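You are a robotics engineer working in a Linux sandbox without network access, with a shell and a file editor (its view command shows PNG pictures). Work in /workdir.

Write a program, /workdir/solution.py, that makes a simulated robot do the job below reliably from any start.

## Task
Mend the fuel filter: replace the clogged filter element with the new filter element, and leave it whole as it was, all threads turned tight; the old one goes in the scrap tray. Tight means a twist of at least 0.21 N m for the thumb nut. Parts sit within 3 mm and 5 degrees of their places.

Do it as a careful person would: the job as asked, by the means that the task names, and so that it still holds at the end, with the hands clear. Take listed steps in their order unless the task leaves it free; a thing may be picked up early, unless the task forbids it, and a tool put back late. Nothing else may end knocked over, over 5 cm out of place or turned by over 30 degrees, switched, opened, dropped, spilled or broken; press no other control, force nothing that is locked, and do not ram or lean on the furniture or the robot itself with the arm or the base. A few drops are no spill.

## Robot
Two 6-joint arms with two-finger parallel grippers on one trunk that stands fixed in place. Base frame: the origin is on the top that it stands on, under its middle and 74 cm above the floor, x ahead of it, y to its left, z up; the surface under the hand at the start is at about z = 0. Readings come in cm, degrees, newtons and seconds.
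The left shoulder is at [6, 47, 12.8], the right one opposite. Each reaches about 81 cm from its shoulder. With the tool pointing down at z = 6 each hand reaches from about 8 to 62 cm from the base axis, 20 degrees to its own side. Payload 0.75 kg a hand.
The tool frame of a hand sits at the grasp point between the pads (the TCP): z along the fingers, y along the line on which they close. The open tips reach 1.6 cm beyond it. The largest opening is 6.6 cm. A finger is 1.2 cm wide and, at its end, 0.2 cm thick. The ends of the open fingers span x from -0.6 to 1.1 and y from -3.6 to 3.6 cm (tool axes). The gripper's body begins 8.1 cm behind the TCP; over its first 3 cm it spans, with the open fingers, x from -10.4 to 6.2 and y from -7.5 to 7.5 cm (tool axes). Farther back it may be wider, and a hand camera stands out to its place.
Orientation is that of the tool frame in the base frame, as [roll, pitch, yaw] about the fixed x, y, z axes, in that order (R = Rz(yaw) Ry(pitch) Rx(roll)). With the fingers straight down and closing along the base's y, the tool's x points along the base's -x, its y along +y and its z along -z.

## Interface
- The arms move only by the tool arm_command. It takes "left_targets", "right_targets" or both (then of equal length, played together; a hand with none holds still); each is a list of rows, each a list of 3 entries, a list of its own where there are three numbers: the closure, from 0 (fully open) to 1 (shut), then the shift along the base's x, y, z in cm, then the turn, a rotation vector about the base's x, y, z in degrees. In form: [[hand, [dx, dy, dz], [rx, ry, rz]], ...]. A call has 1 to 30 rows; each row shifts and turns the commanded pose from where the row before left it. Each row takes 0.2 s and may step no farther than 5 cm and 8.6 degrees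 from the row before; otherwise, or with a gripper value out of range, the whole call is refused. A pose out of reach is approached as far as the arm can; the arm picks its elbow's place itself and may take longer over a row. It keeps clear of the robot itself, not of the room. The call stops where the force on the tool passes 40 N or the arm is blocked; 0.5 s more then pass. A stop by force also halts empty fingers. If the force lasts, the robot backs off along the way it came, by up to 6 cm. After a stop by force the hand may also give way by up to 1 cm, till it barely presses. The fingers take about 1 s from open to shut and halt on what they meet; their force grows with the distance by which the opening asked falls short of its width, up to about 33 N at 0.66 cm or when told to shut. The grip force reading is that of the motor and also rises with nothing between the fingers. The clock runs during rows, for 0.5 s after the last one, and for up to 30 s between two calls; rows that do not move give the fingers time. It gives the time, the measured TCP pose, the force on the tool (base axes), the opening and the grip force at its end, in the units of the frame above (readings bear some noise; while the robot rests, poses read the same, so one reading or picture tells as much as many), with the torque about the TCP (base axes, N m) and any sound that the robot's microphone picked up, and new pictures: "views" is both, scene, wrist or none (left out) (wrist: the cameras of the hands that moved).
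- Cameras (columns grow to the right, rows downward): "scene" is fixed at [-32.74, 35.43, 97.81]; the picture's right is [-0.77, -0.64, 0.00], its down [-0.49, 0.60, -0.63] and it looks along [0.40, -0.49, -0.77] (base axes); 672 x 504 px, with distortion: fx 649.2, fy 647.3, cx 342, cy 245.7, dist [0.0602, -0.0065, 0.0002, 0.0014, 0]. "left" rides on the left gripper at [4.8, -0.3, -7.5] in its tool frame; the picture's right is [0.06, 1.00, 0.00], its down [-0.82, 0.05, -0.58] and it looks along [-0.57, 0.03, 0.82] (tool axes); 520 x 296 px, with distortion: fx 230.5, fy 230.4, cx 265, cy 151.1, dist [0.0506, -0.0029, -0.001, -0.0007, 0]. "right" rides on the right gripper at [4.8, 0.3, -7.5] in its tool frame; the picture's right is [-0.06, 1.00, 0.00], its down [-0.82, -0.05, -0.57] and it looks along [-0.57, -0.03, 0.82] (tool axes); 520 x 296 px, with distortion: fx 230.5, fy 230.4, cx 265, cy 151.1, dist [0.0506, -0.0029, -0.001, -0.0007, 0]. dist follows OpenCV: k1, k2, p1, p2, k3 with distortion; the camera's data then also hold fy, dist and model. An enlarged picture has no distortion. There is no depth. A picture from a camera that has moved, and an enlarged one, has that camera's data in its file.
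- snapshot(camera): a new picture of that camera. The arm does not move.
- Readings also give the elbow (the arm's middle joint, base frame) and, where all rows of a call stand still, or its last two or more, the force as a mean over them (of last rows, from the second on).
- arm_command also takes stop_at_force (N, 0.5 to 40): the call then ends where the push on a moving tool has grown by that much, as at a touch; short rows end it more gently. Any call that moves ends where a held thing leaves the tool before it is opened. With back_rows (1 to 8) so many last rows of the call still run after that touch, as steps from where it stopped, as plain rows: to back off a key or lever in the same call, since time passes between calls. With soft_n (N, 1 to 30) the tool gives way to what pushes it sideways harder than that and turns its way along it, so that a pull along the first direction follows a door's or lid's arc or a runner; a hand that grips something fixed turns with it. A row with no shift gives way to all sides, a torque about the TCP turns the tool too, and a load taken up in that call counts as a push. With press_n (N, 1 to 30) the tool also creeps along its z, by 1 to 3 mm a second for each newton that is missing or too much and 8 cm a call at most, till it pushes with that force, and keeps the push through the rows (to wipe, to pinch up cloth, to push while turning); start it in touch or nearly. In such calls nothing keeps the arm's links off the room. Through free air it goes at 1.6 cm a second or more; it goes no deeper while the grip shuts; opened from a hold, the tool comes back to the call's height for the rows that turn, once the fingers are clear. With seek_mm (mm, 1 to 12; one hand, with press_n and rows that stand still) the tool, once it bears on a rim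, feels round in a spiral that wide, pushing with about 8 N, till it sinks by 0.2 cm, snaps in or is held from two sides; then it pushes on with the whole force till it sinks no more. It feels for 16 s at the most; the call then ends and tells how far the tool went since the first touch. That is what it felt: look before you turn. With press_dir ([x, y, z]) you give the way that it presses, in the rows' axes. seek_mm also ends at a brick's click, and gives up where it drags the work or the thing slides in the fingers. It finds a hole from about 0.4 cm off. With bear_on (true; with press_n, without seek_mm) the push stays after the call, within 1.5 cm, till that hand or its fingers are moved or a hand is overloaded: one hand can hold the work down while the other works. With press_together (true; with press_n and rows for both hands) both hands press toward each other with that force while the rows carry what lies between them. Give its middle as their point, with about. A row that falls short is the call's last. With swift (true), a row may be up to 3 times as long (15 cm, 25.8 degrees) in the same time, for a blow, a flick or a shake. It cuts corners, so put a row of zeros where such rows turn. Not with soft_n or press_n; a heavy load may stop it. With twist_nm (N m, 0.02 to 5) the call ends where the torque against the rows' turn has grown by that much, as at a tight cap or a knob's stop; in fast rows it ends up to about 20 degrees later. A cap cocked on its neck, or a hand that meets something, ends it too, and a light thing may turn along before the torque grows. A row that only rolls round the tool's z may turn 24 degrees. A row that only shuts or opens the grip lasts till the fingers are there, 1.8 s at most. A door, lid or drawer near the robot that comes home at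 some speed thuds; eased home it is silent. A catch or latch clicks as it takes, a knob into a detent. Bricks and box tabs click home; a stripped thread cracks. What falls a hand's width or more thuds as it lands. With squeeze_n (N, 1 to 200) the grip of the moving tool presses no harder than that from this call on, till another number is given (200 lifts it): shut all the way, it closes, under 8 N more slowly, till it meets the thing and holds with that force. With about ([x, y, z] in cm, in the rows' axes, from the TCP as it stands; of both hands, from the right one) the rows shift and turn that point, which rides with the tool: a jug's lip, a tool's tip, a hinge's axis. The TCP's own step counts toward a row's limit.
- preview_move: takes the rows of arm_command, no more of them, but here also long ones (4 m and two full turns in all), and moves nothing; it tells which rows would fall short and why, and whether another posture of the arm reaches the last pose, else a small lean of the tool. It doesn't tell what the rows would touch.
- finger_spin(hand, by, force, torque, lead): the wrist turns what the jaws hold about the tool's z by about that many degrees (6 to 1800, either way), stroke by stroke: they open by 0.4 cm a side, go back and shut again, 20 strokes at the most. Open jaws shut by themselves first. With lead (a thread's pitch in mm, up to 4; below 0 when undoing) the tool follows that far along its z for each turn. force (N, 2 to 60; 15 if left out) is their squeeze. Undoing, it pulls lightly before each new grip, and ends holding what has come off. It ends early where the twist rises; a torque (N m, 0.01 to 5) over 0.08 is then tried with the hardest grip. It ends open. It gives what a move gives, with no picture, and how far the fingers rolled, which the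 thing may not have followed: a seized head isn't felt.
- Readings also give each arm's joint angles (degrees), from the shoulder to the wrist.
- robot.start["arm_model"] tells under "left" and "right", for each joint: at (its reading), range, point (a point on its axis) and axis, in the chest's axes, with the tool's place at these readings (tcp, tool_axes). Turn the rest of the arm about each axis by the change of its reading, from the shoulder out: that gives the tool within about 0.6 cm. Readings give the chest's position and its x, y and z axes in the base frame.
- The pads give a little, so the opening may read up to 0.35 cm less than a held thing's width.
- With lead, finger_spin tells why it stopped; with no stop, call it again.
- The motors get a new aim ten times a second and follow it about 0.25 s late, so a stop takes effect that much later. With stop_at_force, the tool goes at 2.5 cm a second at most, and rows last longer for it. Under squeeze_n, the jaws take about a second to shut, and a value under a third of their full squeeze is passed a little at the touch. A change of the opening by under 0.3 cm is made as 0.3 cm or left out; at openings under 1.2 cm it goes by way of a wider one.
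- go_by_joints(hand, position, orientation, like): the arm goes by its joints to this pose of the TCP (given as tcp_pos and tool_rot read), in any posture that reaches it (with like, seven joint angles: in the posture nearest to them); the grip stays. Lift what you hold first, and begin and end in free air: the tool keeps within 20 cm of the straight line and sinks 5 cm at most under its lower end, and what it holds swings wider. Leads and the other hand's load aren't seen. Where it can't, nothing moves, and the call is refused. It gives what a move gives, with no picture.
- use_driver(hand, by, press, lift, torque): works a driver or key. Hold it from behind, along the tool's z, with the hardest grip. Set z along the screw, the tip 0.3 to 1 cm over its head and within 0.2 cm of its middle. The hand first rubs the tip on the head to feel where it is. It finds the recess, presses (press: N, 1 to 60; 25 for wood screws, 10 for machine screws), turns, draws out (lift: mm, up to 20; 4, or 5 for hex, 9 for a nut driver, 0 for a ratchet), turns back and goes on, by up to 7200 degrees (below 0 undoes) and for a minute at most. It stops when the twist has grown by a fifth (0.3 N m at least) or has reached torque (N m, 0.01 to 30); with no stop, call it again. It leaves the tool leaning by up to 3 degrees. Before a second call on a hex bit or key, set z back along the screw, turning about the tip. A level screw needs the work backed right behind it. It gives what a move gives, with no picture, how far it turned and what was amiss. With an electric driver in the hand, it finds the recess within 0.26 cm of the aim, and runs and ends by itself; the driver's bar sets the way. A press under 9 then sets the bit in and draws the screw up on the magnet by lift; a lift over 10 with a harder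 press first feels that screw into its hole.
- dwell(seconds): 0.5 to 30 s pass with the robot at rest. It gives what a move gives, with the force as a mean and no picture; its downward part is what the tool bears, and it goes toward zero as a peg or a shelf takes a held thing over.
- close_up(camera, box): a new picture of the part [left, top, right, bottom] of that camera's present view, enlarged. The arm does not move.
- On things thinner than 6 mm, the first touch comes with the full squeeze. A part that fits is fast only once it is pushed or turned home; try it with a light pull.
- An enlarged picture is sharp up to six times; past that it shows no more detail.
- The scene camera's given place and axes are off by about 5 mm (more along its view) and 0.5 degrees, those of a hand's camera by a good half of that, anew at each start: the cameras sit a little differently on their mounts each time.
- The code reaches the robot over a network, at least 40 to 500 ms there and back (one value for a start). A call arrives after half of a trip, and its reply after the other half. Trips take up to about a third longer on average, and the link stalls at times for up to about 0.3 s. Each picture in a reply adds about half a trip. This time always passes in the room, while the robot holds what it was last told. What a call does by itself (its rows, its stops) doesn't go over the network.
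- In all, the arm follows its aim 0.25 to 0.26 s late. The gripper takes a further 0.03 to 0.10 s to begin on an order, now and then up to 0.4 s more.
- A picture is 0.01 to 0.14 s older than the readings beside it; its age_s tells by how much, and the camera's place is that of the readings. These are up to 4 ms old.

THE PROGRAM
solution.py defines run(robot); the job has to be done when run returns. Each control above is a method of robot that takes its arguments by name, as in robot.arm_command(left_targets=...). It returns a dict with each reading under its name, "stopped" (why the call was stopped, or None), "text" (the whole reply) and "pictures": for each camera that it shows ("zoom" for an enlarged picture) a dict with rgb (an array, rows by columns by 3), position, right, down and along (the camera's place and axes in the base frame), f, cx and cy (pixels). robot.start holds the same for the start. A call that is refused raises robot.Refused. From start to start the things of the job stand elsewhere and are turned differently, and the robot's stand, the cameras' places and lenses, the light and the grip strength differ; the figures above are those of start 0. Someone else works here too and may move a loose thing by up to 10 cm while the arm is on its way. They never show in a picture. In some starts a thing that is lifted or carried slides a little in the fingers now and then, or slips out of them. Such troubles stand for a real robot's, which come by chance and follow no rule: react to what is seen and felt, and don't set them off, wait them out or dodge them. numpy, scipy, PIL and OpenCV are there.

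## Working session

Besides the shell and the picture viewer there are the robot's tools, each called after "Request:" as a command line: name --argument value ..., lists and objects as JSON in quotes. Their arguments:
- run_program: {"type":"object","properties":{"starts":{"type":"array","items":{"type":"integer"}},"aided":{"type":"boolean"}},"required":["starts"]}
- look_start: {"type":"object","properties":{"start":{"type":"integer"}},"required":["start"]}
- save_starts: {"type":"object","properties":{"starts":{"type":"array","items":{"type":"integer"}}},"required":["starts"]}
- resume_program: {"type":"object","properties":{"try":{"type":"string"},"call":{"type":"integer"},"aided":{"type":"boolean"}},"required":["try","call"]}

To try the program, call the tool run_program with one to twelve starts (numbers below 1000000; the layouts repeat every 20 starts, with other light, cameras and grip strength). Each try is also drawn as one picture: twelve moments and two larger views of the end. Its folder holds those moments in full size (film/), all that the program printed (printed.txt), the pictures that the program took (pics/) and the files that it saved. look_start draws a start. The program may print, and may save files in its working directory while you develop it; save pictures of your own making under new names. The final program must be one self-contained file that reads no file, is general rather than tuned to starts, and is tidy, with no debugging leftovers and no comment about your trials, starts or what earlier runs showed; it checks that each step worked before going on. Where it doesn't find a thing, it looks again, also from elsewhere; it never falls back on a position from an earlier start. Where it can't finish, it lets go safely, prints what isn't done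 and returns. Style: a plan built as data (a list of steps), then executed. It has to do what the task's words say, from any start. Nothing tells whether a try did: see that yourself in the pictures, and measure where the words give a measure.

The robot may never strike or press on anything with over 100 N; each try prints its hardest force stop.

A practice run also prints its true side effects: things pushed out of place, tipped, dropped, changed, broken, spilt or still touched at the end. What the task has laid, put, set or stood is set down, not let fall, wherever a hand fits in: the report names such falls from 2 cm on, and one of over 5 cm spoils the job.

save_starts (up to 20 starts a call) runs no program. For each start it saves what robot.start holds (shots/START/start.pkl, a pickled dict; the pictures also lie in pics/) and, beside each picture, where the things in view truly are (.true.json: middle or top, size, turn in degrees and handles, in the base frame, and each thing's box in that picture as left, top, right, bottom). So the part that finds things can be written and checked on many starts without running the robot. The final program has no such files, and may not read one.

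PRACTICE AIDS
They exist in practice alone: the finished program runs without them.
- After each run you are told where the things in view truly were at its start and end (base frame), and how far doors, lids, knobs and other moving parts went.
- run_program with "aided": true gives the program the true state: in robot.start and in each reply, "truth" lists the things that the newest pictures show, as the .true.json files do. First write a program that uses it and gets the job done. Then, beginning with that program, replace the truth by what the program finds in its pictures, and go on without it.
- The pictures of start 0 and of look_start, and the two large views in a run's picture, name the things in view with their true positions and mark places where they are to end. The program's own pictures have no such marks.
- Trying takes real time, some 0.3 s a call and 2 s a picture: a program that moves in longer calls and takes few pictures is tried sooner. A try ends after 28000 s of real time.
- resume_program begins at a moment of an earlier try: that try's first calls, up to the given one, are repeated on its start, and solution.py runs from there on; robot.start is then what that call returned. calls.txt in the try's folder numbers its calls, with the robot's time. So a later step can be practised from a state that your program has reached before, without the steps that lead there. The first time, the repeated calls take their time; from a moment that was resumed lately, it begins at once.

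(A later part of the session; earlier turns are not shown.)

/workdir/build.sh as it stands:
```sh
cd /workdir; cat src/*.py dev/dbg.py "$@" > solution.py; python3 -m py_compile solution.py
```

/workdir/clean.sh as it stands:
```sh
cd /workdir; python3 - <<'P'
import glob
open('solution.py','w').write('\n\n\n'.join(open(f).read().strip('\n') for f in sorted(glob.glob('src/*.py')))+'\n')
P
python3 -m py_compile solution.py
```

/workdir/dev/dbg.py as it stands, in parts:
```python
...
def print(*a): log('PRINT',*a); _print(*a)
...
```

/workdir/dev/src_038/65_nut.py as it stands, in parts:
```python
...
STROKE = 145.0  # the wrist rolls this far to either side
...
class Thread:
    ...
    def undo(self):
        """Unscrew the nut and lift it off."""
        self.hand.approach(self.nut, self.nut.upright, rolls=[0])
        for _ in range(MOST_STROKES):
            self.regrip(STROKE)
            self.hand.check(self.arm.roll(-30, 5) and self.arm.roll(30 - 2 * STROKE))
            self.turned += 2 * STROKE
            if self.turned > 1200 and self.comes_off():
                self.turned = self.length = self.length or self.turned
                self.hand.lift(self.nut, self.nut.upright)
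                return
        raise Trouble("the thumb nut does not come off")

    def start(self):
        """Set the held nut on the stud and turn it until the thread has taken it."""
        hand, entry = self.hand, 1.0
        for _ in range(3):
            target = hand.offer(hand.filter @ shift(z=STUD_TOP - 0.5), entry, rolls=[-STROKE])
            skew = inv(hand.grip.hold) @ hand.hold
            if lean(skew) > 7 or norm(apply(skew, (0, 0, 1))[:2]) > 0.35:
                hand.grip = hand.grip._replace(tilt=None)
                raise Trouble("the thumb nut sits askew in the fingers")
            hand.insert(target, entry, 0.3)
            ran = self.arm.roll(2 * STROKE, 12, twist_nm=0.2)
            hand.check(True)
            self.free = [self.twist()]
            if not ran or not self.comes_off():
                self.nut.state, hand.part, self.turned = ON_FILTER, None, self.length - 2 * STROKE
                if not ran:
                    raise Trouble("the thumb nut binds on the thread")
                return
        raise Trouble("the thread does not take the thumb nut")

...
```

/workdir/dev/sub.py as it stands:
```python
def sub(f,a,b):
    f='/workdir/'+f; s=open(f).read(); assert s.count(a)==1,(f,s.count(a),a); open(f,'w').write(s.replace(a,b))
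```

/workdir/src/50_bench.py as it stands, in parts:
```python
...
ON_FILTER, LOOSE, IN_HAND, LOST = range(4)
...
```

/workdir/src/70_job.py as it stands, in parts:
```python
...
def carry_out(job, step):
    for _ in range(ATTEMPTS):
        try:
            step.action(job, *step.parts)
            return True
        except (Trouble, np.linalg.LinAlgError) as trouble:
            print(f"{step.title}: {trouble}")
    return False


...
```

```bash
cd /workdir && cat dev/dbg.py && cat dev/lgs.sh && ./build.sh
```

```text
import time as _time, pickle as _pickle, os as _os, io as _io
_LOG=open('log.txt','a'); np.set_printoptions(precision=2,suppress=True,linewidth=220)
_L={}
_print=print
def log(*a): _print(f"[{_L['link'].reply['clock']:.0f}s #{_L.get('n',0)}]" if 'link' in _L else '',*[round(float(x),2) if isinstance(x,(float,np.floating)) else x for x in a],file=_LOG,flush=True)
def print(*a): log('PRINT',*a); _print(*a)
_call=Link.call
def _c(self,name,**k):
    _L['link']=self; _L['n']=_L.get('n',0)+1
    try: r=_call(self,name,**k)
    except Trouble: _L['n']-=1; raise
    if r.get('stopped'): log('STOPPED',name,r['stopped'])
    for key in r:
        if 'sound' in key or 'heard' in key: log('SOUND',key,r[key])
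    if 'reach' in r['text'] or 'would meet' in r['text']: log('TEXT',[l for l in r['text'].split('\n') if 'reach' in l or 'would meet' in l])
    if name in('close_up','snapshot'): _L['pic']=_L['n']; _L['npic']=_L.get('npic',0)+1
    return r
Link.call=_c
_View=View.__init__
def _vi(self,*a): _View(self,*a); self.n=_L.get('pic',0); self.truth=_L['link'].reply.get('truth') if 'link' in _L else None
View.__init__=_vi
_fit=fit
def _shapes(): return {id(v):k for k,v in globals().items() if isinstance(v,(Lathe,Flat))}
def fit(view,model,pose,freedom,pivot,search=0.0,reach=0.4,others=()):
    f=_fit(view,model,pose,freedom,pivot,search,reach,others)
    _L['fit']=f; _L['d']=change(pose@pivot,f.pose@pivot); _L.setdefault('fits',[]).append((round(float(f.support),2),_L['d'].round(2).tolist()))
    if _L.get('nosave'): return f
    _os.makedirs('fits',exist_ok=True); _L['k']=_L.get('k',0)+1; name=f"fits/{view.n:03d}_{_L['k']:03d}"
    im=np.ascontiguousarray(view.rgb[...,::-1]); rows=outline(view,model,f.pose,others)
    if len(rows):
        px,n=in_picture(view,rows,f.pose); off,cl=nearest_edges(view,px,n,rows[:,9],2.0); ok=view.shows(px)
        for p,o,c in zip(px[ok],off[ok],cl[ok]): cv2.circle(im,(int(round(p[0])),int(round(p[1]))),1,(0,255,0) if c>.15 and abs(o)<1.3 else (0,0,255),-1)
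    cv2.putText(im,f'{name[5:]} {f.support:.2f} {f.count}',(80,12),0,.4,(255,0,255)); cv2.imwrite(name+'.jpg',im)
    names=_shapes()
    _pickle.dump(dict(pic=view.n,cam=view.pose,K=view.matrix,dist=view.distortion,blind=np.packbits(view.blind>0),model=[(names.get(id(s),'F'),z) for s,z in model],pose=pose,freedom=freedom,pivot=pivot,search=search,reach=reach,
        others=[(names.get(id(s)),p) for s,p in others],out=f.pose,support=f.support,truth=view.truth),open(name+'.pkl','wb'))
    return f
def truth(name):
    for t in _L['link'].reply.get('truth',[]):
        if t['name']==name: return t
_NAMES={'thumb nut':'thumb nut','cover':'filter cover','clogged element':'clogged filter element','new element':'new filter element'}
def _tr(part):
    t=truth(_NAMES[part.name])
    return 'true -' if not t else f"true {t['centre']} tilt {t.get('tilt')} yaw {t.get('yaw')}"
def _ps(part,pose): return f"{part.middle(pose)} lean {lean(pose):.0f} to {bearing(pose[:3,2]):.0f}"
def _wrap(cls,name,after=None,before=None):
    f=getattr(cls,name)
    def g(self,*a,**k):
        if before: before(self,*a,**k)
        r=f(self,*a,**k)
        if after: after(self,r,*a,**k)
        return r
    setattr(cls,name,g)
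_seen={}
def _watch(self,r,name,**k):
    if 'truth' in r and name in('snapshot','close_up'):
        for t in r['truth']:
            c=np.array(t.get('centre',t.get('top'))); o=_seen.get(t['name']); _seen[t['name']]=c
            if o is not None and norm(c-o)>.25 and t['name'] not in [_NAMES[h.part.name] for h in _L['job'].hands if h.part]: log('   TRUTH moved',t['name'],o,'->',c,'tilt',t.get('tilt'))
_wrap(Link,'call',_watch)
def _job(self,r,robot):
    _L['job']=self; _L['link']=self.scene.link
    for t in robot.start.get('truth',[]): _seen[t['name']]=np.array(t.get('centre',t.get('top')))
_wrap(Job,'__init__',_job)
def _globals(): return {k:v for k,v in globals().items() if isinstance(v,(Lathe,Flat)) or (isinstance(v,type) and k in('Job','Bench','Table','Part','Hand','Arm','Camera','Link','Thread','Grip')) or k.endswith('_PIECES')}
def save_state(job):
    ids={id(v):k for k,v in _globals().items()}; ids[id(job.scene.link.robot)]='robot'
    class P(_pickle.Pickler):
        def persistent_id(s,o): return ids.get(id(o))
    P(open(f"state_{_L.get('n',0)}.pkl",'wb')).dump(job)
def restore(robot,path):
    Bench.rear=1
    G=dict(_globals(),robot=robot)
    class U(_pickle.Unpickler):
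        def persistent_load(s,k): return G[k]
    job=U(open(path,'rb')).load(); job.scene.link.reply.update(robot.start); _L['job']=job; _L['link']=job.scene.link; _L['n']=int(path.split('_')[-1][:-4])
    for k,p in make_parts().items():
        q=job.bench.parts[k]; q.leans,q.perches,q.grips,q.upright=p.leans,p.perches,p.grips,p.upright
    return job
_co=carry_out
def carry_out(job,step):
    log('=====',step.title)
    try: save_state(job)
    except Exception as e: log('no state',e)
    return _co(job,step)
def _fs(): return f"sup {_L['fit'].support:.2f} d {_L['d']}"
_wrap(Calibration,'add_filter',lambda s,r,v,f: log('  cal filter',round(f.support,2),f.count,'state',s.state,'misfit',abs(s.misfit(s.state)[21:]).max()))
_wrap(Calibration,'add_fingers',lambda s,r,v,f: log('  cal fingers',_fs()))
_wrap(Hand,'calibrate',lambda s,r: log(' calibrated',s.arm.side,s.filter[:3,3],yaw_of(s.filter),'true',(truth('filter cover') or {}).get('centre')))
_wrap(Hand,'measure',lambda s,r,p,d: log('  measure',p.name,d,r,max(_L['fits'][-2:]),_ps(p,p.pose),_tr(p)))
_wrap(Hand,'measure_hold',lambda s,r: log('  hold',s.part.name,[f[0] for f in _L['fits'][-3:]],'d',change(s.grip.hold@inv(s.grip.hold)@shift(z=PINCH),s.hold@inv(s.grip.hold)@shift(z=PINCH)),_ps(s.part,s.arm.pose()@s.hold),_tr(s.part)))
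_wrap(Hand,'seated',lambda s,r,p: log('  seated',p.name,r,_L['fits'][-2:],_tr(p)))
_wrap(Hand,'travel',lambda s,r,g: log('  travel',s.arm.side,g[:3,3],'tilt',round(180-lean(g)),'j6',round(s.arm.joints()[5]),'err',change(g,s.arm.pose())))
_wrap(Hand,'settle',lambda s,r,g,w=0: log('  settle',change(g,s.arm.pose()),'F',s.arm.value('contact_force')))
_wrap(Hand,'shut_on',lambda s,r,p,h: log(' closed',p.name,s.arm.value('width'),s.arm.value('grip_force')))
_wrap(Hand,'release',lambda s,r,st: log(' released',r.name,st,_ps(r,r.pose)))
def _nm(s,r,part,goals,suits): log(' next move',part.name,r[0].arm.side,'grip tilt',r[1].tilt,'w',r[1].width,'to',_ps(part,r[2]),'goal' if any(r[2] is g for g in goals) else 'STOP',f"cpu {_time.process_time()-_L['t0']:.1f}")
_wrap(Job,'next_move',_nm,lambda *a:_L.update(t0=_time.process_time()))
def _lo(s,g,*a,**k): _L['lo']=(g,[])
def _lo2(s,r,g,*a,**k):
    R=np.array(_L.pop('lo')[1]); log('  advance ->',r,'n',len(R),'end',R[-1,:3],'Fz',R[:,5].round().astype(int).tolist(),'Fxy',R[-1,3:5])
_wrap(Hand,'advance',_lo2,_lo)
def _fo(s,r,*a,**k):
    if 'lo' in _L: _L['lo'][1].append(np.r_[change(_L['lo'][0],s.pose())[:3],s.value('contact_force')])
_wrap(Arm,'follow',_fo)
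def _ro(s,r,angle,*a,**k):
    if s.closure==1: log('  roll',round(angle),'j6',round(s.joints()[5]),s.pose()[:3,3],'lean',np.degrees(s.pose()[:2,2]),'F',s.value('contact_force'),'Mz',float(s.value('moment')[2]),'w',s.value('width'))
_wrap(Arm,'roll',_ro)
_wrap(Thread,'comes_off',lambda s,r: log('  comes off',r,s.arm.pose()[2,3]))
_wrap(Job,'find_tray',lambda s,r,*a: log(' tray',s.bench.tray[:3,3],yaw_of(s.bench.tray),[(truth('scrap') or {}).get(k) for k in('top','yaw')]))
def _map(s,r):
    cv2.imwrite('table.png',cv2.resize(s.bench.table.bare[::-1,::-1]*255,None,fx=2,fy=2,interpolation=0))
_wrap(Job,'map_table',_map)
_ma=matches
def matches(view,pieces,postures,*a,**k):
    r=_ma(view,pieces,postures,*a,**k)
    if len(a)<2: log('  matches',[(round(float(m.score),2),m.pose[:2,3].round(1).tolist()) for m in r[:3]])
    return r
_ju=judge
def judge(views,part,guess,*a):
    _L['nosave']=True; r=_ju(views,part,guess,*a); _L['nosave']=False; _L.setdefault('ju',[]).append((r.score,guess,r.pose,[f[0] for f in _L['fits'][-3:]],(views,part,guess,*a))); return r
def _ins(s,r,p,n):
    J=sorted(_L.pop('ju',[]),key=lambda j:-j[0]); shown=[]
    for j in J:
        if len(shown)<3 and all(lean(inv(j[2])@o)>30 for o in shown):
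            shown.append(j[2]); log('   judge',_ps(p,j[2]),'score',j[0],j[3])
    if J: _ju(*J[0][4])
    if J: _pickle.dump(dict(views=[(v.n,v.pose,np.packbits(v.blind>0)) for v in J[0][4][0]],part=p.name,near=n,perched=J[0][4][3],filter=s.filter,truth=truth(_NAMES[p.name]),known=s.bench.pieces(),best=J[0][2]),open(f"inspect_{_L['n']}.pkl",'wb'))
    log(' inspected',p.name,n,r,_ps(p,p.pose) if r else '',_tr(p))
_wrap(Hand,'inspect',_ins)

PLAN[:]=[st._replace(action=getattr(Job,st.action.__name__)) for st in PLAN]
#!/bin/bash
# short log
sed 's/  */ /g;s/\[ /[/g;s/ \]/]/g;s/thumb nut/nut/;s/^\[[0-9]*s /[/' /workdir/runs/$1*/log.txt | awk -v p="$2" 'p==""||f||$0~p{f=1;print}' | grep -v -E "${5:-settle|travel|roll|advance|cal f|TRUTH|matches}" | head -${3:-60} | cut -c1-${4:-190}
```

Request:
run_program --starts '[2006]' --aided true

```text
start 2006: the program ran to its end; ended at 1408 s after 706 calls; force stops 0; side effects: none; picture: runs/047_start2006/film.png
truly, at the start (base frame, cm): new filter element middle [26.2, -13.5, 4.1], turned 47.0 degrees; filter cover middle [27.0, 5.0, 9.7], turned -90.0 degrees; thumb nut middle [27.0, 5.0, 13.5], turned -90.0 degrees; scrap top [30.0, 26.0, 0.4], turned -90.0 degrees; scrap tray middle [30.0, 26.0, 1.8], turned -90.0 degrees; leaflet middle [54.5, 0.1, 13.3], turned -82.0 degrees; valve pack middle [29.4, 41.0, 1.1], turned 180.0 degrees; ball bearing middle [3.4, 9.0, 0.7], turned -97.0 degrees
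truly, at the end (base frame, cm): filter cover middle [27.0, 5.1, 9.7], turned -96.0 degrees; thumb nut middle [27.0, 5.0, 13.5], turned 44.0 degrees; clogged filter element middle [29.8, 27.0, 4.5], turned -65.0 degrees; scrap top [30.0, 26.0, 0.4], turned -90.0 degrees; valve pack middle [29.4, 41.0, 1.1], turned 180.0 degrees; scrap tray middle [30.0, 26.0, 1.8], turned -90.0 degrees; duct tape middle [59.0, -50.0, 2.4], turned -30.0 degrees
start the thumb nut on its thread: the thumb nut is not where it was
start the thumb nut on its thread: the thumb nut slipped out of the fingers
start the thumb nut on its thread: the thumb nut slipped out of the fingers
Done: the filter is whole and tight with the new element, and the old one is in the scrap tray.
```

```bash
cd /workdir && awk '$2>150 && $2<400 {printf "%s:%.1f%s ", $1, $2-p, ($4=="arm_command"?"":"["substr($4,1,1)"]"); } {p=$2}' runs/046_start2006/calls.txt | fold -w 220; echo; awk '$2>150 && $2<400' runs/046_start2006/calls.txt | sed -n '1p;$p'; dev/lgs.sh 047_start2006 "unscrew" 70 170 "cal f|TRUTH|matches"
```

```text
52:6.8 53:3.8 54:1.6 55:1.2 56:1.2 57:1.2 58:1.1 59:1.2 60:1.2 61:1.2 62:1.1 63:1.6 64:2.4 65:1.7 66:2.4 67:3.4 68:2.4 69:3.6 70:1.4 71:1.2 72:1.1 73:1.2 74:1.8 75:2.3 76:3.4 77:2.4 78:3.5 79:1.2 80:1.8 81:2.4 82:3.3 83:
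2.0 84:3.5 85:1.2 86:1.2 87:1.1 88:1.2 89:1.1 90:1.8 91:2.4 92:3.4 93:1.6 94:3.5 95:1.2 96:1.2 97:1.4 98:1.8 99:2.4 100:3.4 101:1.9 102:1.5 103:2.0 104:3.6 105:1.2 106:1.1 107:1.8 108:2.3 109:3.4 110:1.9 111:1.5 112:2.4 
113:3.6 114:1.2 115:1.2 116:1.2 117:1.8 118:2.3 119:3.4 120:1.9 121:1.4 122:2.4 123:3.6 124:1.4 125:1.3 126:1.3 127:1.5 128:2.3 129:3.5 130:2.0 131:1.3 132:2.4 133:3.6 134:1.4 135:1.2 136:1.1 137:1.6 138:2.4 139:2.2 140:
2.2 141:2.8 142:3.8 143:1.6 144:1.2 145:1.1 146:1.2 147:1.2 148:1.2 149:1.2 150:1.1 151:1.2 152:1.3 153:1.1 154:1.2 155:1.2 156:1.9 157:2.3 158:1.6 159:1.2 160:2.0 161:2.4 162:3.3 163:2.0 164:1.4 165:2.5 166:3.6 167:1.3 
168:1.3 169:1.1 170:1.6 171:2.3 172:3.4 173:2.1 174:1.7 175:7.6 
52 153.5 s arm_command
175 398.5 s arm_command
[#48] ===== unscrew the nut
[#50] travel right [27.98 -47. 32.] tilt 0 j6 1 err [-0.03 -0.03 -0.09 -0.13 0.06 -0.01]
[#52] travel left [27.37 4.67 19.6] tilt 0 j6 0 err [-0.08 -0.04 -0.02 0.1 0.02 0.2]
[#55] settle [-0.01 0.08 0.06 0.28 0. 0.19] F [-1.1 2.2 -2.]
[#63] advance -> None n 8 end [0.03 0.02 0.11] Fz [1, 1, 1, 1, 0, 0, 1, 0] Fxy [1.4 -2.6]
[#63] settle [0.03 0.02 0.11 -0. 0.06 -0.1] F [1.4 -2.6 0.4]
[#70] settle [-0.1 0.14 -0.26 0.51 0.14 0.17] F [-1. 1.9 -1.2]
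[#71] closed nut 3.12 32.6
[#72] roll -30 j6 -115 [27.22 4.67 14.65] lean [-0.25 0.32] F [-1.7 1.5 0.5] Mz -0.06 w 3.12
[#73] roll -260 j6 144 [27.41 4.86 14.72] lean [-0.89 0.33] F [-2.2 2.1 5.8] Mz -0.06 w 3.12
[#78] settle [0. -0.04 0.05 -0.21 -0.18 0.14] F [-1.8 3.8 -0.7]
[#79] closed nut 3.02 33.1
[#80] roll -30 j6 -113 [27.45 4.7 15.] lean [-0.26 0.31] F [-3.2 6.2 0.4] Mz -0.06 w 3.02
[#81] roll -260 j6 146 [27.38 4.65 15.04] lean [-0.79 -0.08] F [-0.9 2.9 5.4] Mz -0.04 w 3.02
[#85] settle [-0.08 0. 0.1 -0.09 0.04 -0.09] F [-1.5 2.6 -0.7]
[#86] closed nut 3.12 33.0
[#87] roll -30 j6 -114 [27.32 4.66 15.14] lean [-0.08 0.42] F [-1.2 3.9 1.7] Mz -0.04 w 3.12
[#88] roll -260 j6 146 [27.4 4.74 15.19] lean [-0.72 0.5] F [-2.1 5.2 6.9] Mz -0.02 w 3.12
[#92] settle [0.04 0.03 0.06 -0.14 -0.16 0.12] F [-2.4 3.5 -0.8]
[#93] closed nut 3.04 33.1
[#94] roll -30 j6 -114 [27.64 4.7 15.21] lean [0.05 0.32] F [-1.4 5.3 1.9] Mz -0.08 w 3.04
[#95] roll -260 j6 145 [27.37 4.42 15.24] lean [-0.69 -0.26] F [-1.8 0.7 4.8] Mz -0.05 w 3.02
[#98] settle [-0.02 0. 0.1 -0.01 -0.02 -0.27] F [2.1 -3.7 -0.3]
[#99] closed nut 3.08 33.0
[#100] roll -30 j6 -114 [27.3 4.69 15.37] lean [0.12 -0.03] F [3.5 -4.9 1.6] Mz -0.05 w 3.08
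[#101] roll -260 j6 146 [27.38 4.69 15.47] lean [-0.25 -0.3] F [2.4 -3.7 0.4] Mz -0.07 w 3.02
[#103] comes off False 15.49
[#107] settle [-0. -0.01 -0.11 0.09 0.16 0.17] F [-1.3 3.7 -0.8]
[#108] closed nut 3.12 33.2
[#109] roll -30 j6 -114 [27.47 4.71 15.27] lean [-0.25 0.5] F [-3.2 5.4 0.7] Mz -0.04 w 3.12
[#110] roll -260 j6 145 [27.36 4.6 15.31] lean [-0.93 0.34] F [-2.7 2.6 6.7] Mz -0.05 w 3.12
[#112] comes off False 15.31
[#116] settle [-0.07 0.03 0. 0.02 -0.12 -0.06] F [1.7 -3. -0.3]
[#117] closed nut 3.1 33.7
[#118] roll -30 j6 -113 [27.25 4.68 15.47] lean [0.03 -0.21] F [2.2 -6.3 -0.4] Mz -0.04 w 3.1
[#119] roll -260 j6 146 [27.36 4.68 15.57] lean [-0.32 -0.41] F [2.1 -5. 0.2] Mz -0.02 w 3.02
[#121] comes off False 15.7
[#125] settle [-0.03 0.04 0.04 0.19 0.23 0.14] F [2.2 -3.1 0.1]
[#126] closed nut 3.1 33.0
[#127] roll -30 j6 -114 [27.28 4.7 15.64] lean [0.03 0.] F [2.5 -5.6 1.] Mz -0.08 w 3.1
[#128] roll -260 j6 146 [27.36 4.76 15.7] lean [-0.4 -0.14] F [3.5 -2.2 0.6] Mz -0.02 w 3.1
[#129] comes off True 16.52
[#130] ===== set the nut aside
[#130] next move nut left grip tilt 0 w 3.1 to [15. 13.5 0.9] lean 0 to 0 goal cpu 0.2
[#132] travel left [15. 13.5 5.45] tilt 0 j6 -1 err [0.06 -0.01 -0.08 0.79 0.11 -1.04]
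[#134] hold nut [0.83, 0.95, 0.86] d [-0.17 0.02 0.33 0.04 -2.27 0.] [15.15 13.12 3.82] lean 1 to 106 true [14.7, 13.8, 4.1] tilt 1 yaw -99.0
[#139] settle [-0.01 0.26 -0.16 0.61 -0.01 0.23] F [-0.1 0.5 0.]
[#145] advance -> -0.22 n 6 end [0. 0.06 -0.22] Fz [0, 0, 1, 0, 0, 11] Fxy [-0.6 1.8]
[#147] released nut 1 [14.98 13.55 0.68] lean 0 to -90
[#149] measure nut 1.0 True (0.87, [-0.07, 0.19, -0.09, 0.8, 0.19, -0.0]) [14.91 13.74 0.81] lean 0 to 0 true [14.5, 14.3, 0.9] tilt 0 yaw -98.0
[#149] ===== set the cover aside
[#149] next move cover left grip tilt 0 w 3.1 to [13.5 3. 2.9] lean 0 to 0 goal cpu 0.7
[#151] travel left [27.37 4.67 17.8] tilt 0 j6 0 err [0.23 0.22 0.27 -0.34 0.13 0.19]
[#158] settle [-0.02 0.01 -0.19 0.08 -0.01 -0.02] F [2.6 -3.4 0.1]
[#166] advance -> None n 8 end [-0.04 -0.01 -0.07] Fz [0, 1, 1, 1, 1, 1, 1, 1] Fxy [0.1 0.9]
[#166] settle [-0.04 -0.01 -0.07 0.08 0.06 -0.21] F [0.1 0.9 0.7]
[#167] closed cover 3.14 32.6
[#169] travel left [13.5 3. 9.15] tilt 0 j6 1 err [-0.35 -0.19 0.04 0.14 -0.03 0.2]
[#171] hold cover [0.92, 0.34, 0.37] d [-0.08 0. -0.2 0.03 -0.15 0.] [13.23 2.69 6.42] lean 0 to -20 true [12.9, 3.1, 6.4] tilt 0 yaw -106.0
[#176] settle [0.07 0.19 -0.19 0.5 0.14 0.36] F [1. -2.4 -2.8]
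[#182] advance -> -0.01 n 6 end [-0.03 -0.13 -0.01] Fz [-1, 0, 0, 0, 3, 11] Fxy [-2.3 1.5]
[#184] released cover 1 [13.44 3.04 2.91] lean 0 to -82
[#186] measure cover 1.0 True (0.81, [-0.01, -0.03, -0.04, 0.19, 0.12, 2.05]) [13.43 3.01 2.86] lean 0 to 0 true [13.1, 3.4, 2.9] tilt 0 yaw -107.0
[#186] ===== put the clogged element in the scrap tray
[#187] travel left [23.28 32.28 22.] tilt 0 j6 0 err [-0.01 -0.05 0.35 -0.23 -0.47 -0.01]
[#189] travel left [22.55 32.17 22.] tilt 0 j6 0 err [0.01 0.06 0.35 -0.5 -0.49 -0.19]
[#190] tray [30.3 25.2 0.] 90.0 [[30.0, 26.0, 0.4], -90.0]
[#190] next move clogged element left grip tilt 0 w 5.3 to [30.3 26.7 4.5] lean 0 to 0 goal cpu 1.3
[#192] travel left [27.37 4.67 15.2] tilt 0 j6 0 err [-0.17 -0.06 0.11 -0.34 -0.2 0.2]
[#197] settle [0.02 -0.06 0.04 -0.1 0.02 0.16] F [2.2 -3.6 -0.3]
```

```bash
cd /workdir && cat > solution.py <<'E'
def run(robot):
    print(robot.start.get("stopped"))
    print(robot.start["text"][:1500])
E
```

```text
(no output)
```

Request:
resume_program --try "046_start2006" --call 139 --aided true

```text
start 2006: the program ran to its end; ended at 328 s after 0 calls; force stops 0; side effects: none; picture: runs/048_start2006/film.png
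truly, at the start (base frame, cm): new filter element middle [26.2, -13.5, 4.1], turned 47.0 degrees; filter cover middle [27.0, 5.0, 9.7], turned -90.0 degrees; thumb nut middle [27.0, 5.0, 13.5], turned -90.0 degrees; scrap top [30.0, 26.0, 0.4], turned -90.0 degrees; scrap tray middle [30.0, 26.0, 1.8], turned -90.0 degrees; leaflet middle [54.5, 0.1, 13.3], turned -82.0 degrees; valve pack middle [29.4, 41.0, 1.1], turned 180.0 degrees; ball bearing middle [3.4, 9.0, 0.7], turned -97.0 degrees
truly, at the end (base frame, cm): new filter element middle [26.2, -13.5, 4.1], turned 47.0 degrees; filter cover middle [27.0, 5.0, 9.7], turned -90.0 degrees; thumb nut middle [27.0, 5.0, 14.2], turned -26.0 degrees; scrap top [30.0, 26.0, 0.4], turned -90.0 degrees; scrap tray middle [30.0, 26.0, 1.8], turned -90.0 degrees; leaflet middle [54.5, 0.1, 13.3], turned -82.0 degrees; ball bearing middle [3.4, 9.0, 0.7], turned -97.0 degrees; valve pack middle [29.4, 41.0, 1.1], turned 180.0 degrees; duct tape middle [59.0, -50.0, 2.4], turned -30.0 degrees
stopped in row 5 (left hand): the held thing left the tool; the commanded pose is now the measured one
clock: 327.3
left_tcp_pos: [29.21, 6.27, 15.55]
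left_tool_rot: [178.3, -2.5, 90.0]
left_contact_force: [0.0, -1.2, 0.2]
left_moment: [0.0, 0.02, 0.01]
left_width: 0.0
left_grip_force: 24.6
left_joint angles: [61.5, 23.6, 0.0, 71.0, -2.7, 86.9, -28.4]
left_elbow: [14.29, 31.6, 37.91]
right_tcp_pos: [28.1, -47.42, 31.84]
right_tool_rot: [-177.5, 0.5, 179.8]
right_contact_force: [-0.6, -0.2, 0.1]
right_moment: [0.01, -0.04, -0.01]
right_width: 6.59
right_grip_force: 0.1
right_joint angles: [1.3, -23.7, 0.0, 96.0, -2.7, 107.3, 0.7]
right_elbow: [-0.61, -47.1, 42.7]
left joints allow a turn about the tool's z of: [140.0, -200.0]
chest position: [-0.02, 0.0, 12.78]
chest axes: [[1.0, 0.0, 0.0], [0.0, 1.0, 0.0], [0.0, 0.0, 1.0]]
stopped in row 5 (left hand): the held thing left the tool; the commanded pose is now the measured one
```

```bash
cd /workdir && ./clean.sh && cmp solution.py dev/clean_046.py && echo restored
```

```text
restored
```

```bash
cd /workdir && cat dev/mock.py
```

```text
# kinematic dry run: perfect sight, simple contacts.  usage: mock.py [drop=key:call:lean] starts...
exec(open('/workdir/dev/tfind.py').read().split("if __name__")[0])
import traceback,os
NAMES={'nut':'thumb nut','cover':'filter cover','old':'clogged filter element','new':'new filter element'}
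class Refused(Exception): pass
class Mock:
    Refused=Refused
    def __init__(s,n):
        s.start=pickle.load(open(f'/workdir/shots/{n}/start.pkl','rb')); T=truths(n); T.update({k:v for k,v in truths((n+20)%40).items() if k not in T}); s.T=T
        if os.environ.get('AT'):
            d=np.array(eval(os.environ['AT']),float)-T['thumb nut']['centre'][:2]
            for t in T.values():
                for k in('centre','top'):
                    if k in t: t[k]=[t[k][0]+d[0],t[k][1]+d[1],t[k][2]]
        s.link=Link(s); s.A={k:Arm(s.link,k) for k in('left','right')}; [(setattr(a,'span',a.span+.7),setattr(a,'limits',a.limits+(-3,3))) for a in s.A.values()]; s.cmd={k:a.aim for k,a in s.A.items()}; s.q={k:a.joints() for k,a in s.A.items()}
        s.F=shift(*T['thumb nut']['centre'][:2])@turn(z=T['thumb nut']['yaw']); s.tray=shift(*T['scrap']['top'][:2])@turn(z=T['scrap']['yaw'])
        s.parts=make_parts()
        for k,p in s.parts.items(): p.pose=s.F@shift(z=p.seat)
        s.parts['new'].pose=shift(*T['new filter element']['centre'][:2]); s.held={'left':None,'right':None}; s.w={'left':6.6,'right':6.6}; s.t=0; s.n=0; s.pics=0; s.turns=0; s.trace=[]; s.low=9; s.drop=None; s.stopped=None; s.pole=0
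    def reply(s):
        r=dict(clock=s.t,stopped=s.stopped,text=''); s.stopped=None
        for k,a in s.A.items():
            p=a.chain(s.q[k])[0]; j=np.zeros(7); j[JOINTS]=s.q[k]
            r.update({k+'_tcp_pos':p[:3,3].tolist(),k+'_tool_rot':Rotation.from_matrix(p[:3,:3]).as_euler('xyz',degrees=True).tolist(),k+'_joint angles':j.tolist(),k+'_width':s.w[k],k+'_grip_force':0,k+'_contact_force':[0,0,s.f.get(k,0)],k+'_moment':[0,0,max(0,-s.turns*.02)]})
        return r
    f={}
    def arm_command(s,left_targets=None,right_targets=None,**o):
        k='left' if left_targets else 'right'; rows=left_targets or right_targets; a=s.A[k]; assert len(rows)<=30; s.n+=1; s.t+=.2*len(rows)+.8; s.f={}
        for c,d,r in rows:
            assert norm(d)<=5 and (norm(r)<=8.6 or (norm(r)<=24 and norm(d)==0 and abs(unit(np.array(r))@s.cmd[k][:3,2])>.999)),(d,r)
            s.cmd[k]=changed(s.cmd[k],np.r_[d,r]); q=a.solve(s.cmd[k],s.q[k]); assert q is not None,('unreach',s.cmd[k][:3,3],s.q[k])
            reach=norm(apply(a.chain(q)[0],a.wrist)[:2]-a.shoulder[:2]); q=q+np.array([0,.034*reach-.55,.7,0,0,0]); sl=np.array([.25,.7,.6,.2,.15,.3])
            q=np.clip(s.q[k],q-sl,q+sl); P=a.chain(q)[0]; h=s.held[k]
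            if h:
                p,H=h; foot=(P@H)[:3,3]; on=norm(foot[:2]-s.F[:2,3])<1 and lean(P@H)<10; lo=(p.seat if on else .4 if norm(foot[:2]-s.tray[:2,3])<6 else 0); hi=99
                if not on: foot=np.array([0,0,apply(P@H,np.vstack([Lathe.spun(c_,np.arange(36)*np.pi/18) for c_ in p.shape.corners]))[:,2].min()])
                if p is s.parts['nut'] and on:
                    if s.turns<2250 or (foot[2]<13.45 and (q[5]-s.q[k][5])*a.roll_sign>1): s.turns=min(2260,s.turns-(q[5]-s.q[k][5])*a.roll_sign)
                    lo=12.6+.8*s.turns/2250; hi=lo if s.turns<2250 else 99
                z=np.clip(foot[2],lo,hi)
                if z!=foot[2]: s.f={k:25*(z-foot[2])}; q=a.solve(shift(z=z-foot[2])@P,q); P=a.chain(q)[0]
                p.pose=P@H
                if s.drop and p is s.parts[s.drop[0]] and norm(foot[:2]-s.F[:2,3])>6 and p.pose[2,3]>9 and norm(p.pose[:2,3]-s.F[:2,3])>6:
                    p.pose=s.landing(p,s.drop[1]); out.append(f'DROP({p.middle(p.pose)[0]:.0f},{p.middle(p.pose)[1]:.0f},{bearing(p.pose[:3,2]):.0f})'); s.drop=None; s.held[k]=None; s.w[k]=0; s.stopped='the held thing left the tool'; s.q[k]=q; s.cmd[k]=a.holding(q); return s.reply()
            s.q[k]=q; s.trace.append((k,P)); s.pole=max(s.pole,past_pole(apply(P,HAND)))
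            if os.environ.get("POLE") and past_pole(apply(P,HAND))>2: x=apply(P,HAND); x=x[abs(x[:,1])<4.5]; _print(k,s.n,P[:3,3].round(0),round(180-lean(P)),round(past_pole(x),1),x[np.argmin(x[:,0]+.37*x[:,2])].round(1),[f.name for f in traceback.extract_stack()][-9:-5])
            L=s.T.get('leaflet')
            if L:
                x=apply(inv(shift(*L['centre'][:2])@turn(z=L['yaw']))@P,HAND); ins=(abs(x[:,0])<22)&(abs(x[:,1])<11)
                if ins.any(): s.low=min(s.low,(x[ins,2]-np.clip((x[ins,1]+9.65)*1.6,0,26.5)).min())
            if c==1 and not h:
                s.w[k]=0
                for p in s.parts.values():
                    for g in p.grips:
                        if norm(p.middle(P@g.hold)-p.middle(p.pose))<.6 and lean(inv(P@g.hold)@p.pose)<6: s.held[k]=(p,inv(P)@p.pose); s.w[k]=g.width
            elif c<1:
                if h and lean(h[0].pose)>5: pass
                s.held[k]=None; s.w[k]=6.6*(1-c)
        return s.reply()
    def landing(s,p,l):
        T=Table(); _add(T,None)
        while True:
            spot=s.F[:3,3]+rng.uniform(-22,22,3)*(1,1,0)
            if T.room(spot)>p.shape.radius+.5 and norm(spot-s.F[:3,3])<22: return shift(*spot)@turn(z=rng.uniform(0,360))@p.postures(l,360)[0]
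    def snapshot(s,camera): s.pics+=1; s.n+=1; return dict(s.reply(),pictures={camera:s.start['pictures'][camera]})
    def close_up(s,camera,box): s.pics+=1; s.n+=1; return dict(s.reply(),pictures={'zoom':s.start['pictures'][camera]})
def fit(view,model,pose,freedom,pivot,search=0.0,reach=0.4,others=()):
    if model[0][0] is PLATE: pose=R.F
    for p in R.parts.values():
        if model[0][0] is p.shape:
            if p.reversible and lean(inv(pose)@p.pose)>90: p.pose=p.pose@p.centre@turn(y=180)@inv(p.centre)
            if lean(inv(pose)@p.pose)>20 or norm(p.middle(pose)-p.middle(p.pose))>4: return Fit(pose,np.eye(6)*400,.1,10)
            pose=swing(pose[:3,2],p.pose[:3,2])@pose; pose[:3,3]=p.pose[:3,3]
    return Fit(pose,np.eye(6)*400,.9,100)
def matches(view,pieces,postures,*a):
    if pieces is FILTER_PIECES: return [Match(.8,R.F)]
    if pieces is TRAY_PIECES: return [Match(.8,R.tray)]
    p=[p for p in R.parts.values() if p.pieces is pieces][0]; best=min(postures,key=lambda q:lean(inv(q)@p.pose))
    return [Match(.8,shift(*p.middle(p.pose)[:2])@best)]
def _add(self,view):
    g=self.grid; ok=(norm(g-R.F[:3,3],axis=2)>8.5)&(norm(g,axis=2)>7)&(g[...,0]>R.F[0,3]-27)
    for k,t in R.T.items():
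        x=apply(inv(shift(*t.get('centre',t.get('top'))[:2])@turn(z=t['yaw'])),g); ok&=~((abs(x[...,0])<t['size'][0]/2+1)&(abs(x[...,1])<t['size'][1]/2+1))
    self.note(np.uint8(ok))
Table.add=_add
_take=Hand.take
def take(s,p,g,*a,**k): _take(s,p,g,*a,**k); out.append(f"{s.arm.side[0]}{g.tilt:.0f}")
Hand.take=take
_sd=Hand.set_down
def sd(s,p,*a,**k): _sd(s,p,*a,**k); out.append(f"({p[0,3]:.0f},{p[1,3]:.0f})"+(f'L{lean(p):.0f}' if lean(p)>1 else ''))
Hand.set_down=sd
_cal=Hand.calibrate
def cal(s): _cal(s); out.append('cal'+s.arm.side[0])
Hand.calibrate=cal
_print=print
def print(*a,**k):
    if not str(a[0]).startswith('Done'): out.append('['+' '.join(map(str,a))+']')
if __name__=='__main__':
  drop=[a for a in sys.argv[1:] if ':' in a]
  for n in [int(a) for a in sys.argv[1:] if ':' not in a]:
    R=Mock(n); out=[]; t0=time.time(); rng=np.random.default_rng(n)
    if drop: R.drop=(drop[0].split(':')[0],float(drop[0].split(':')[1]))
    try: run(R)
    except Exception: traceback.print_exc(limit=-4)
    _print(n,f'{R.t:.0f}s {R.n} calls {R.pics} pics, leaflet {R.low:.1f} pole {R.pole:.1f} cpu {time.time()-t0:.0f}',*out,flush=True)
```

```bash
cd /workdir && cat dev/sub.py && python3 - <<'E'
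exec(open('dev/sub.py').read())
sub('src/65_nut.py','''                self.nut.state, hand.part, self.turned = ON_FILTER, None, self.length - 2 * STROKE
''','''                self.length = self.length or self.turned
                self.nut.state, hand.part, self.turned = ON_FILTER, None, self.length - 2 * STROKE
''')
sub('src/70_job.py','except (Trouble, np.linalg.LinAlgError) as trouble:','except (Trouble, ValueError) as trouble:')
E
./build.sh
```

```text
def sub(f,a,b):
    f='/workdir/'+f; s=open(f).read(); assert s.count(a)==1,(f,s.count(a),a); open(f,'w').write(s.replace(a,b))
```

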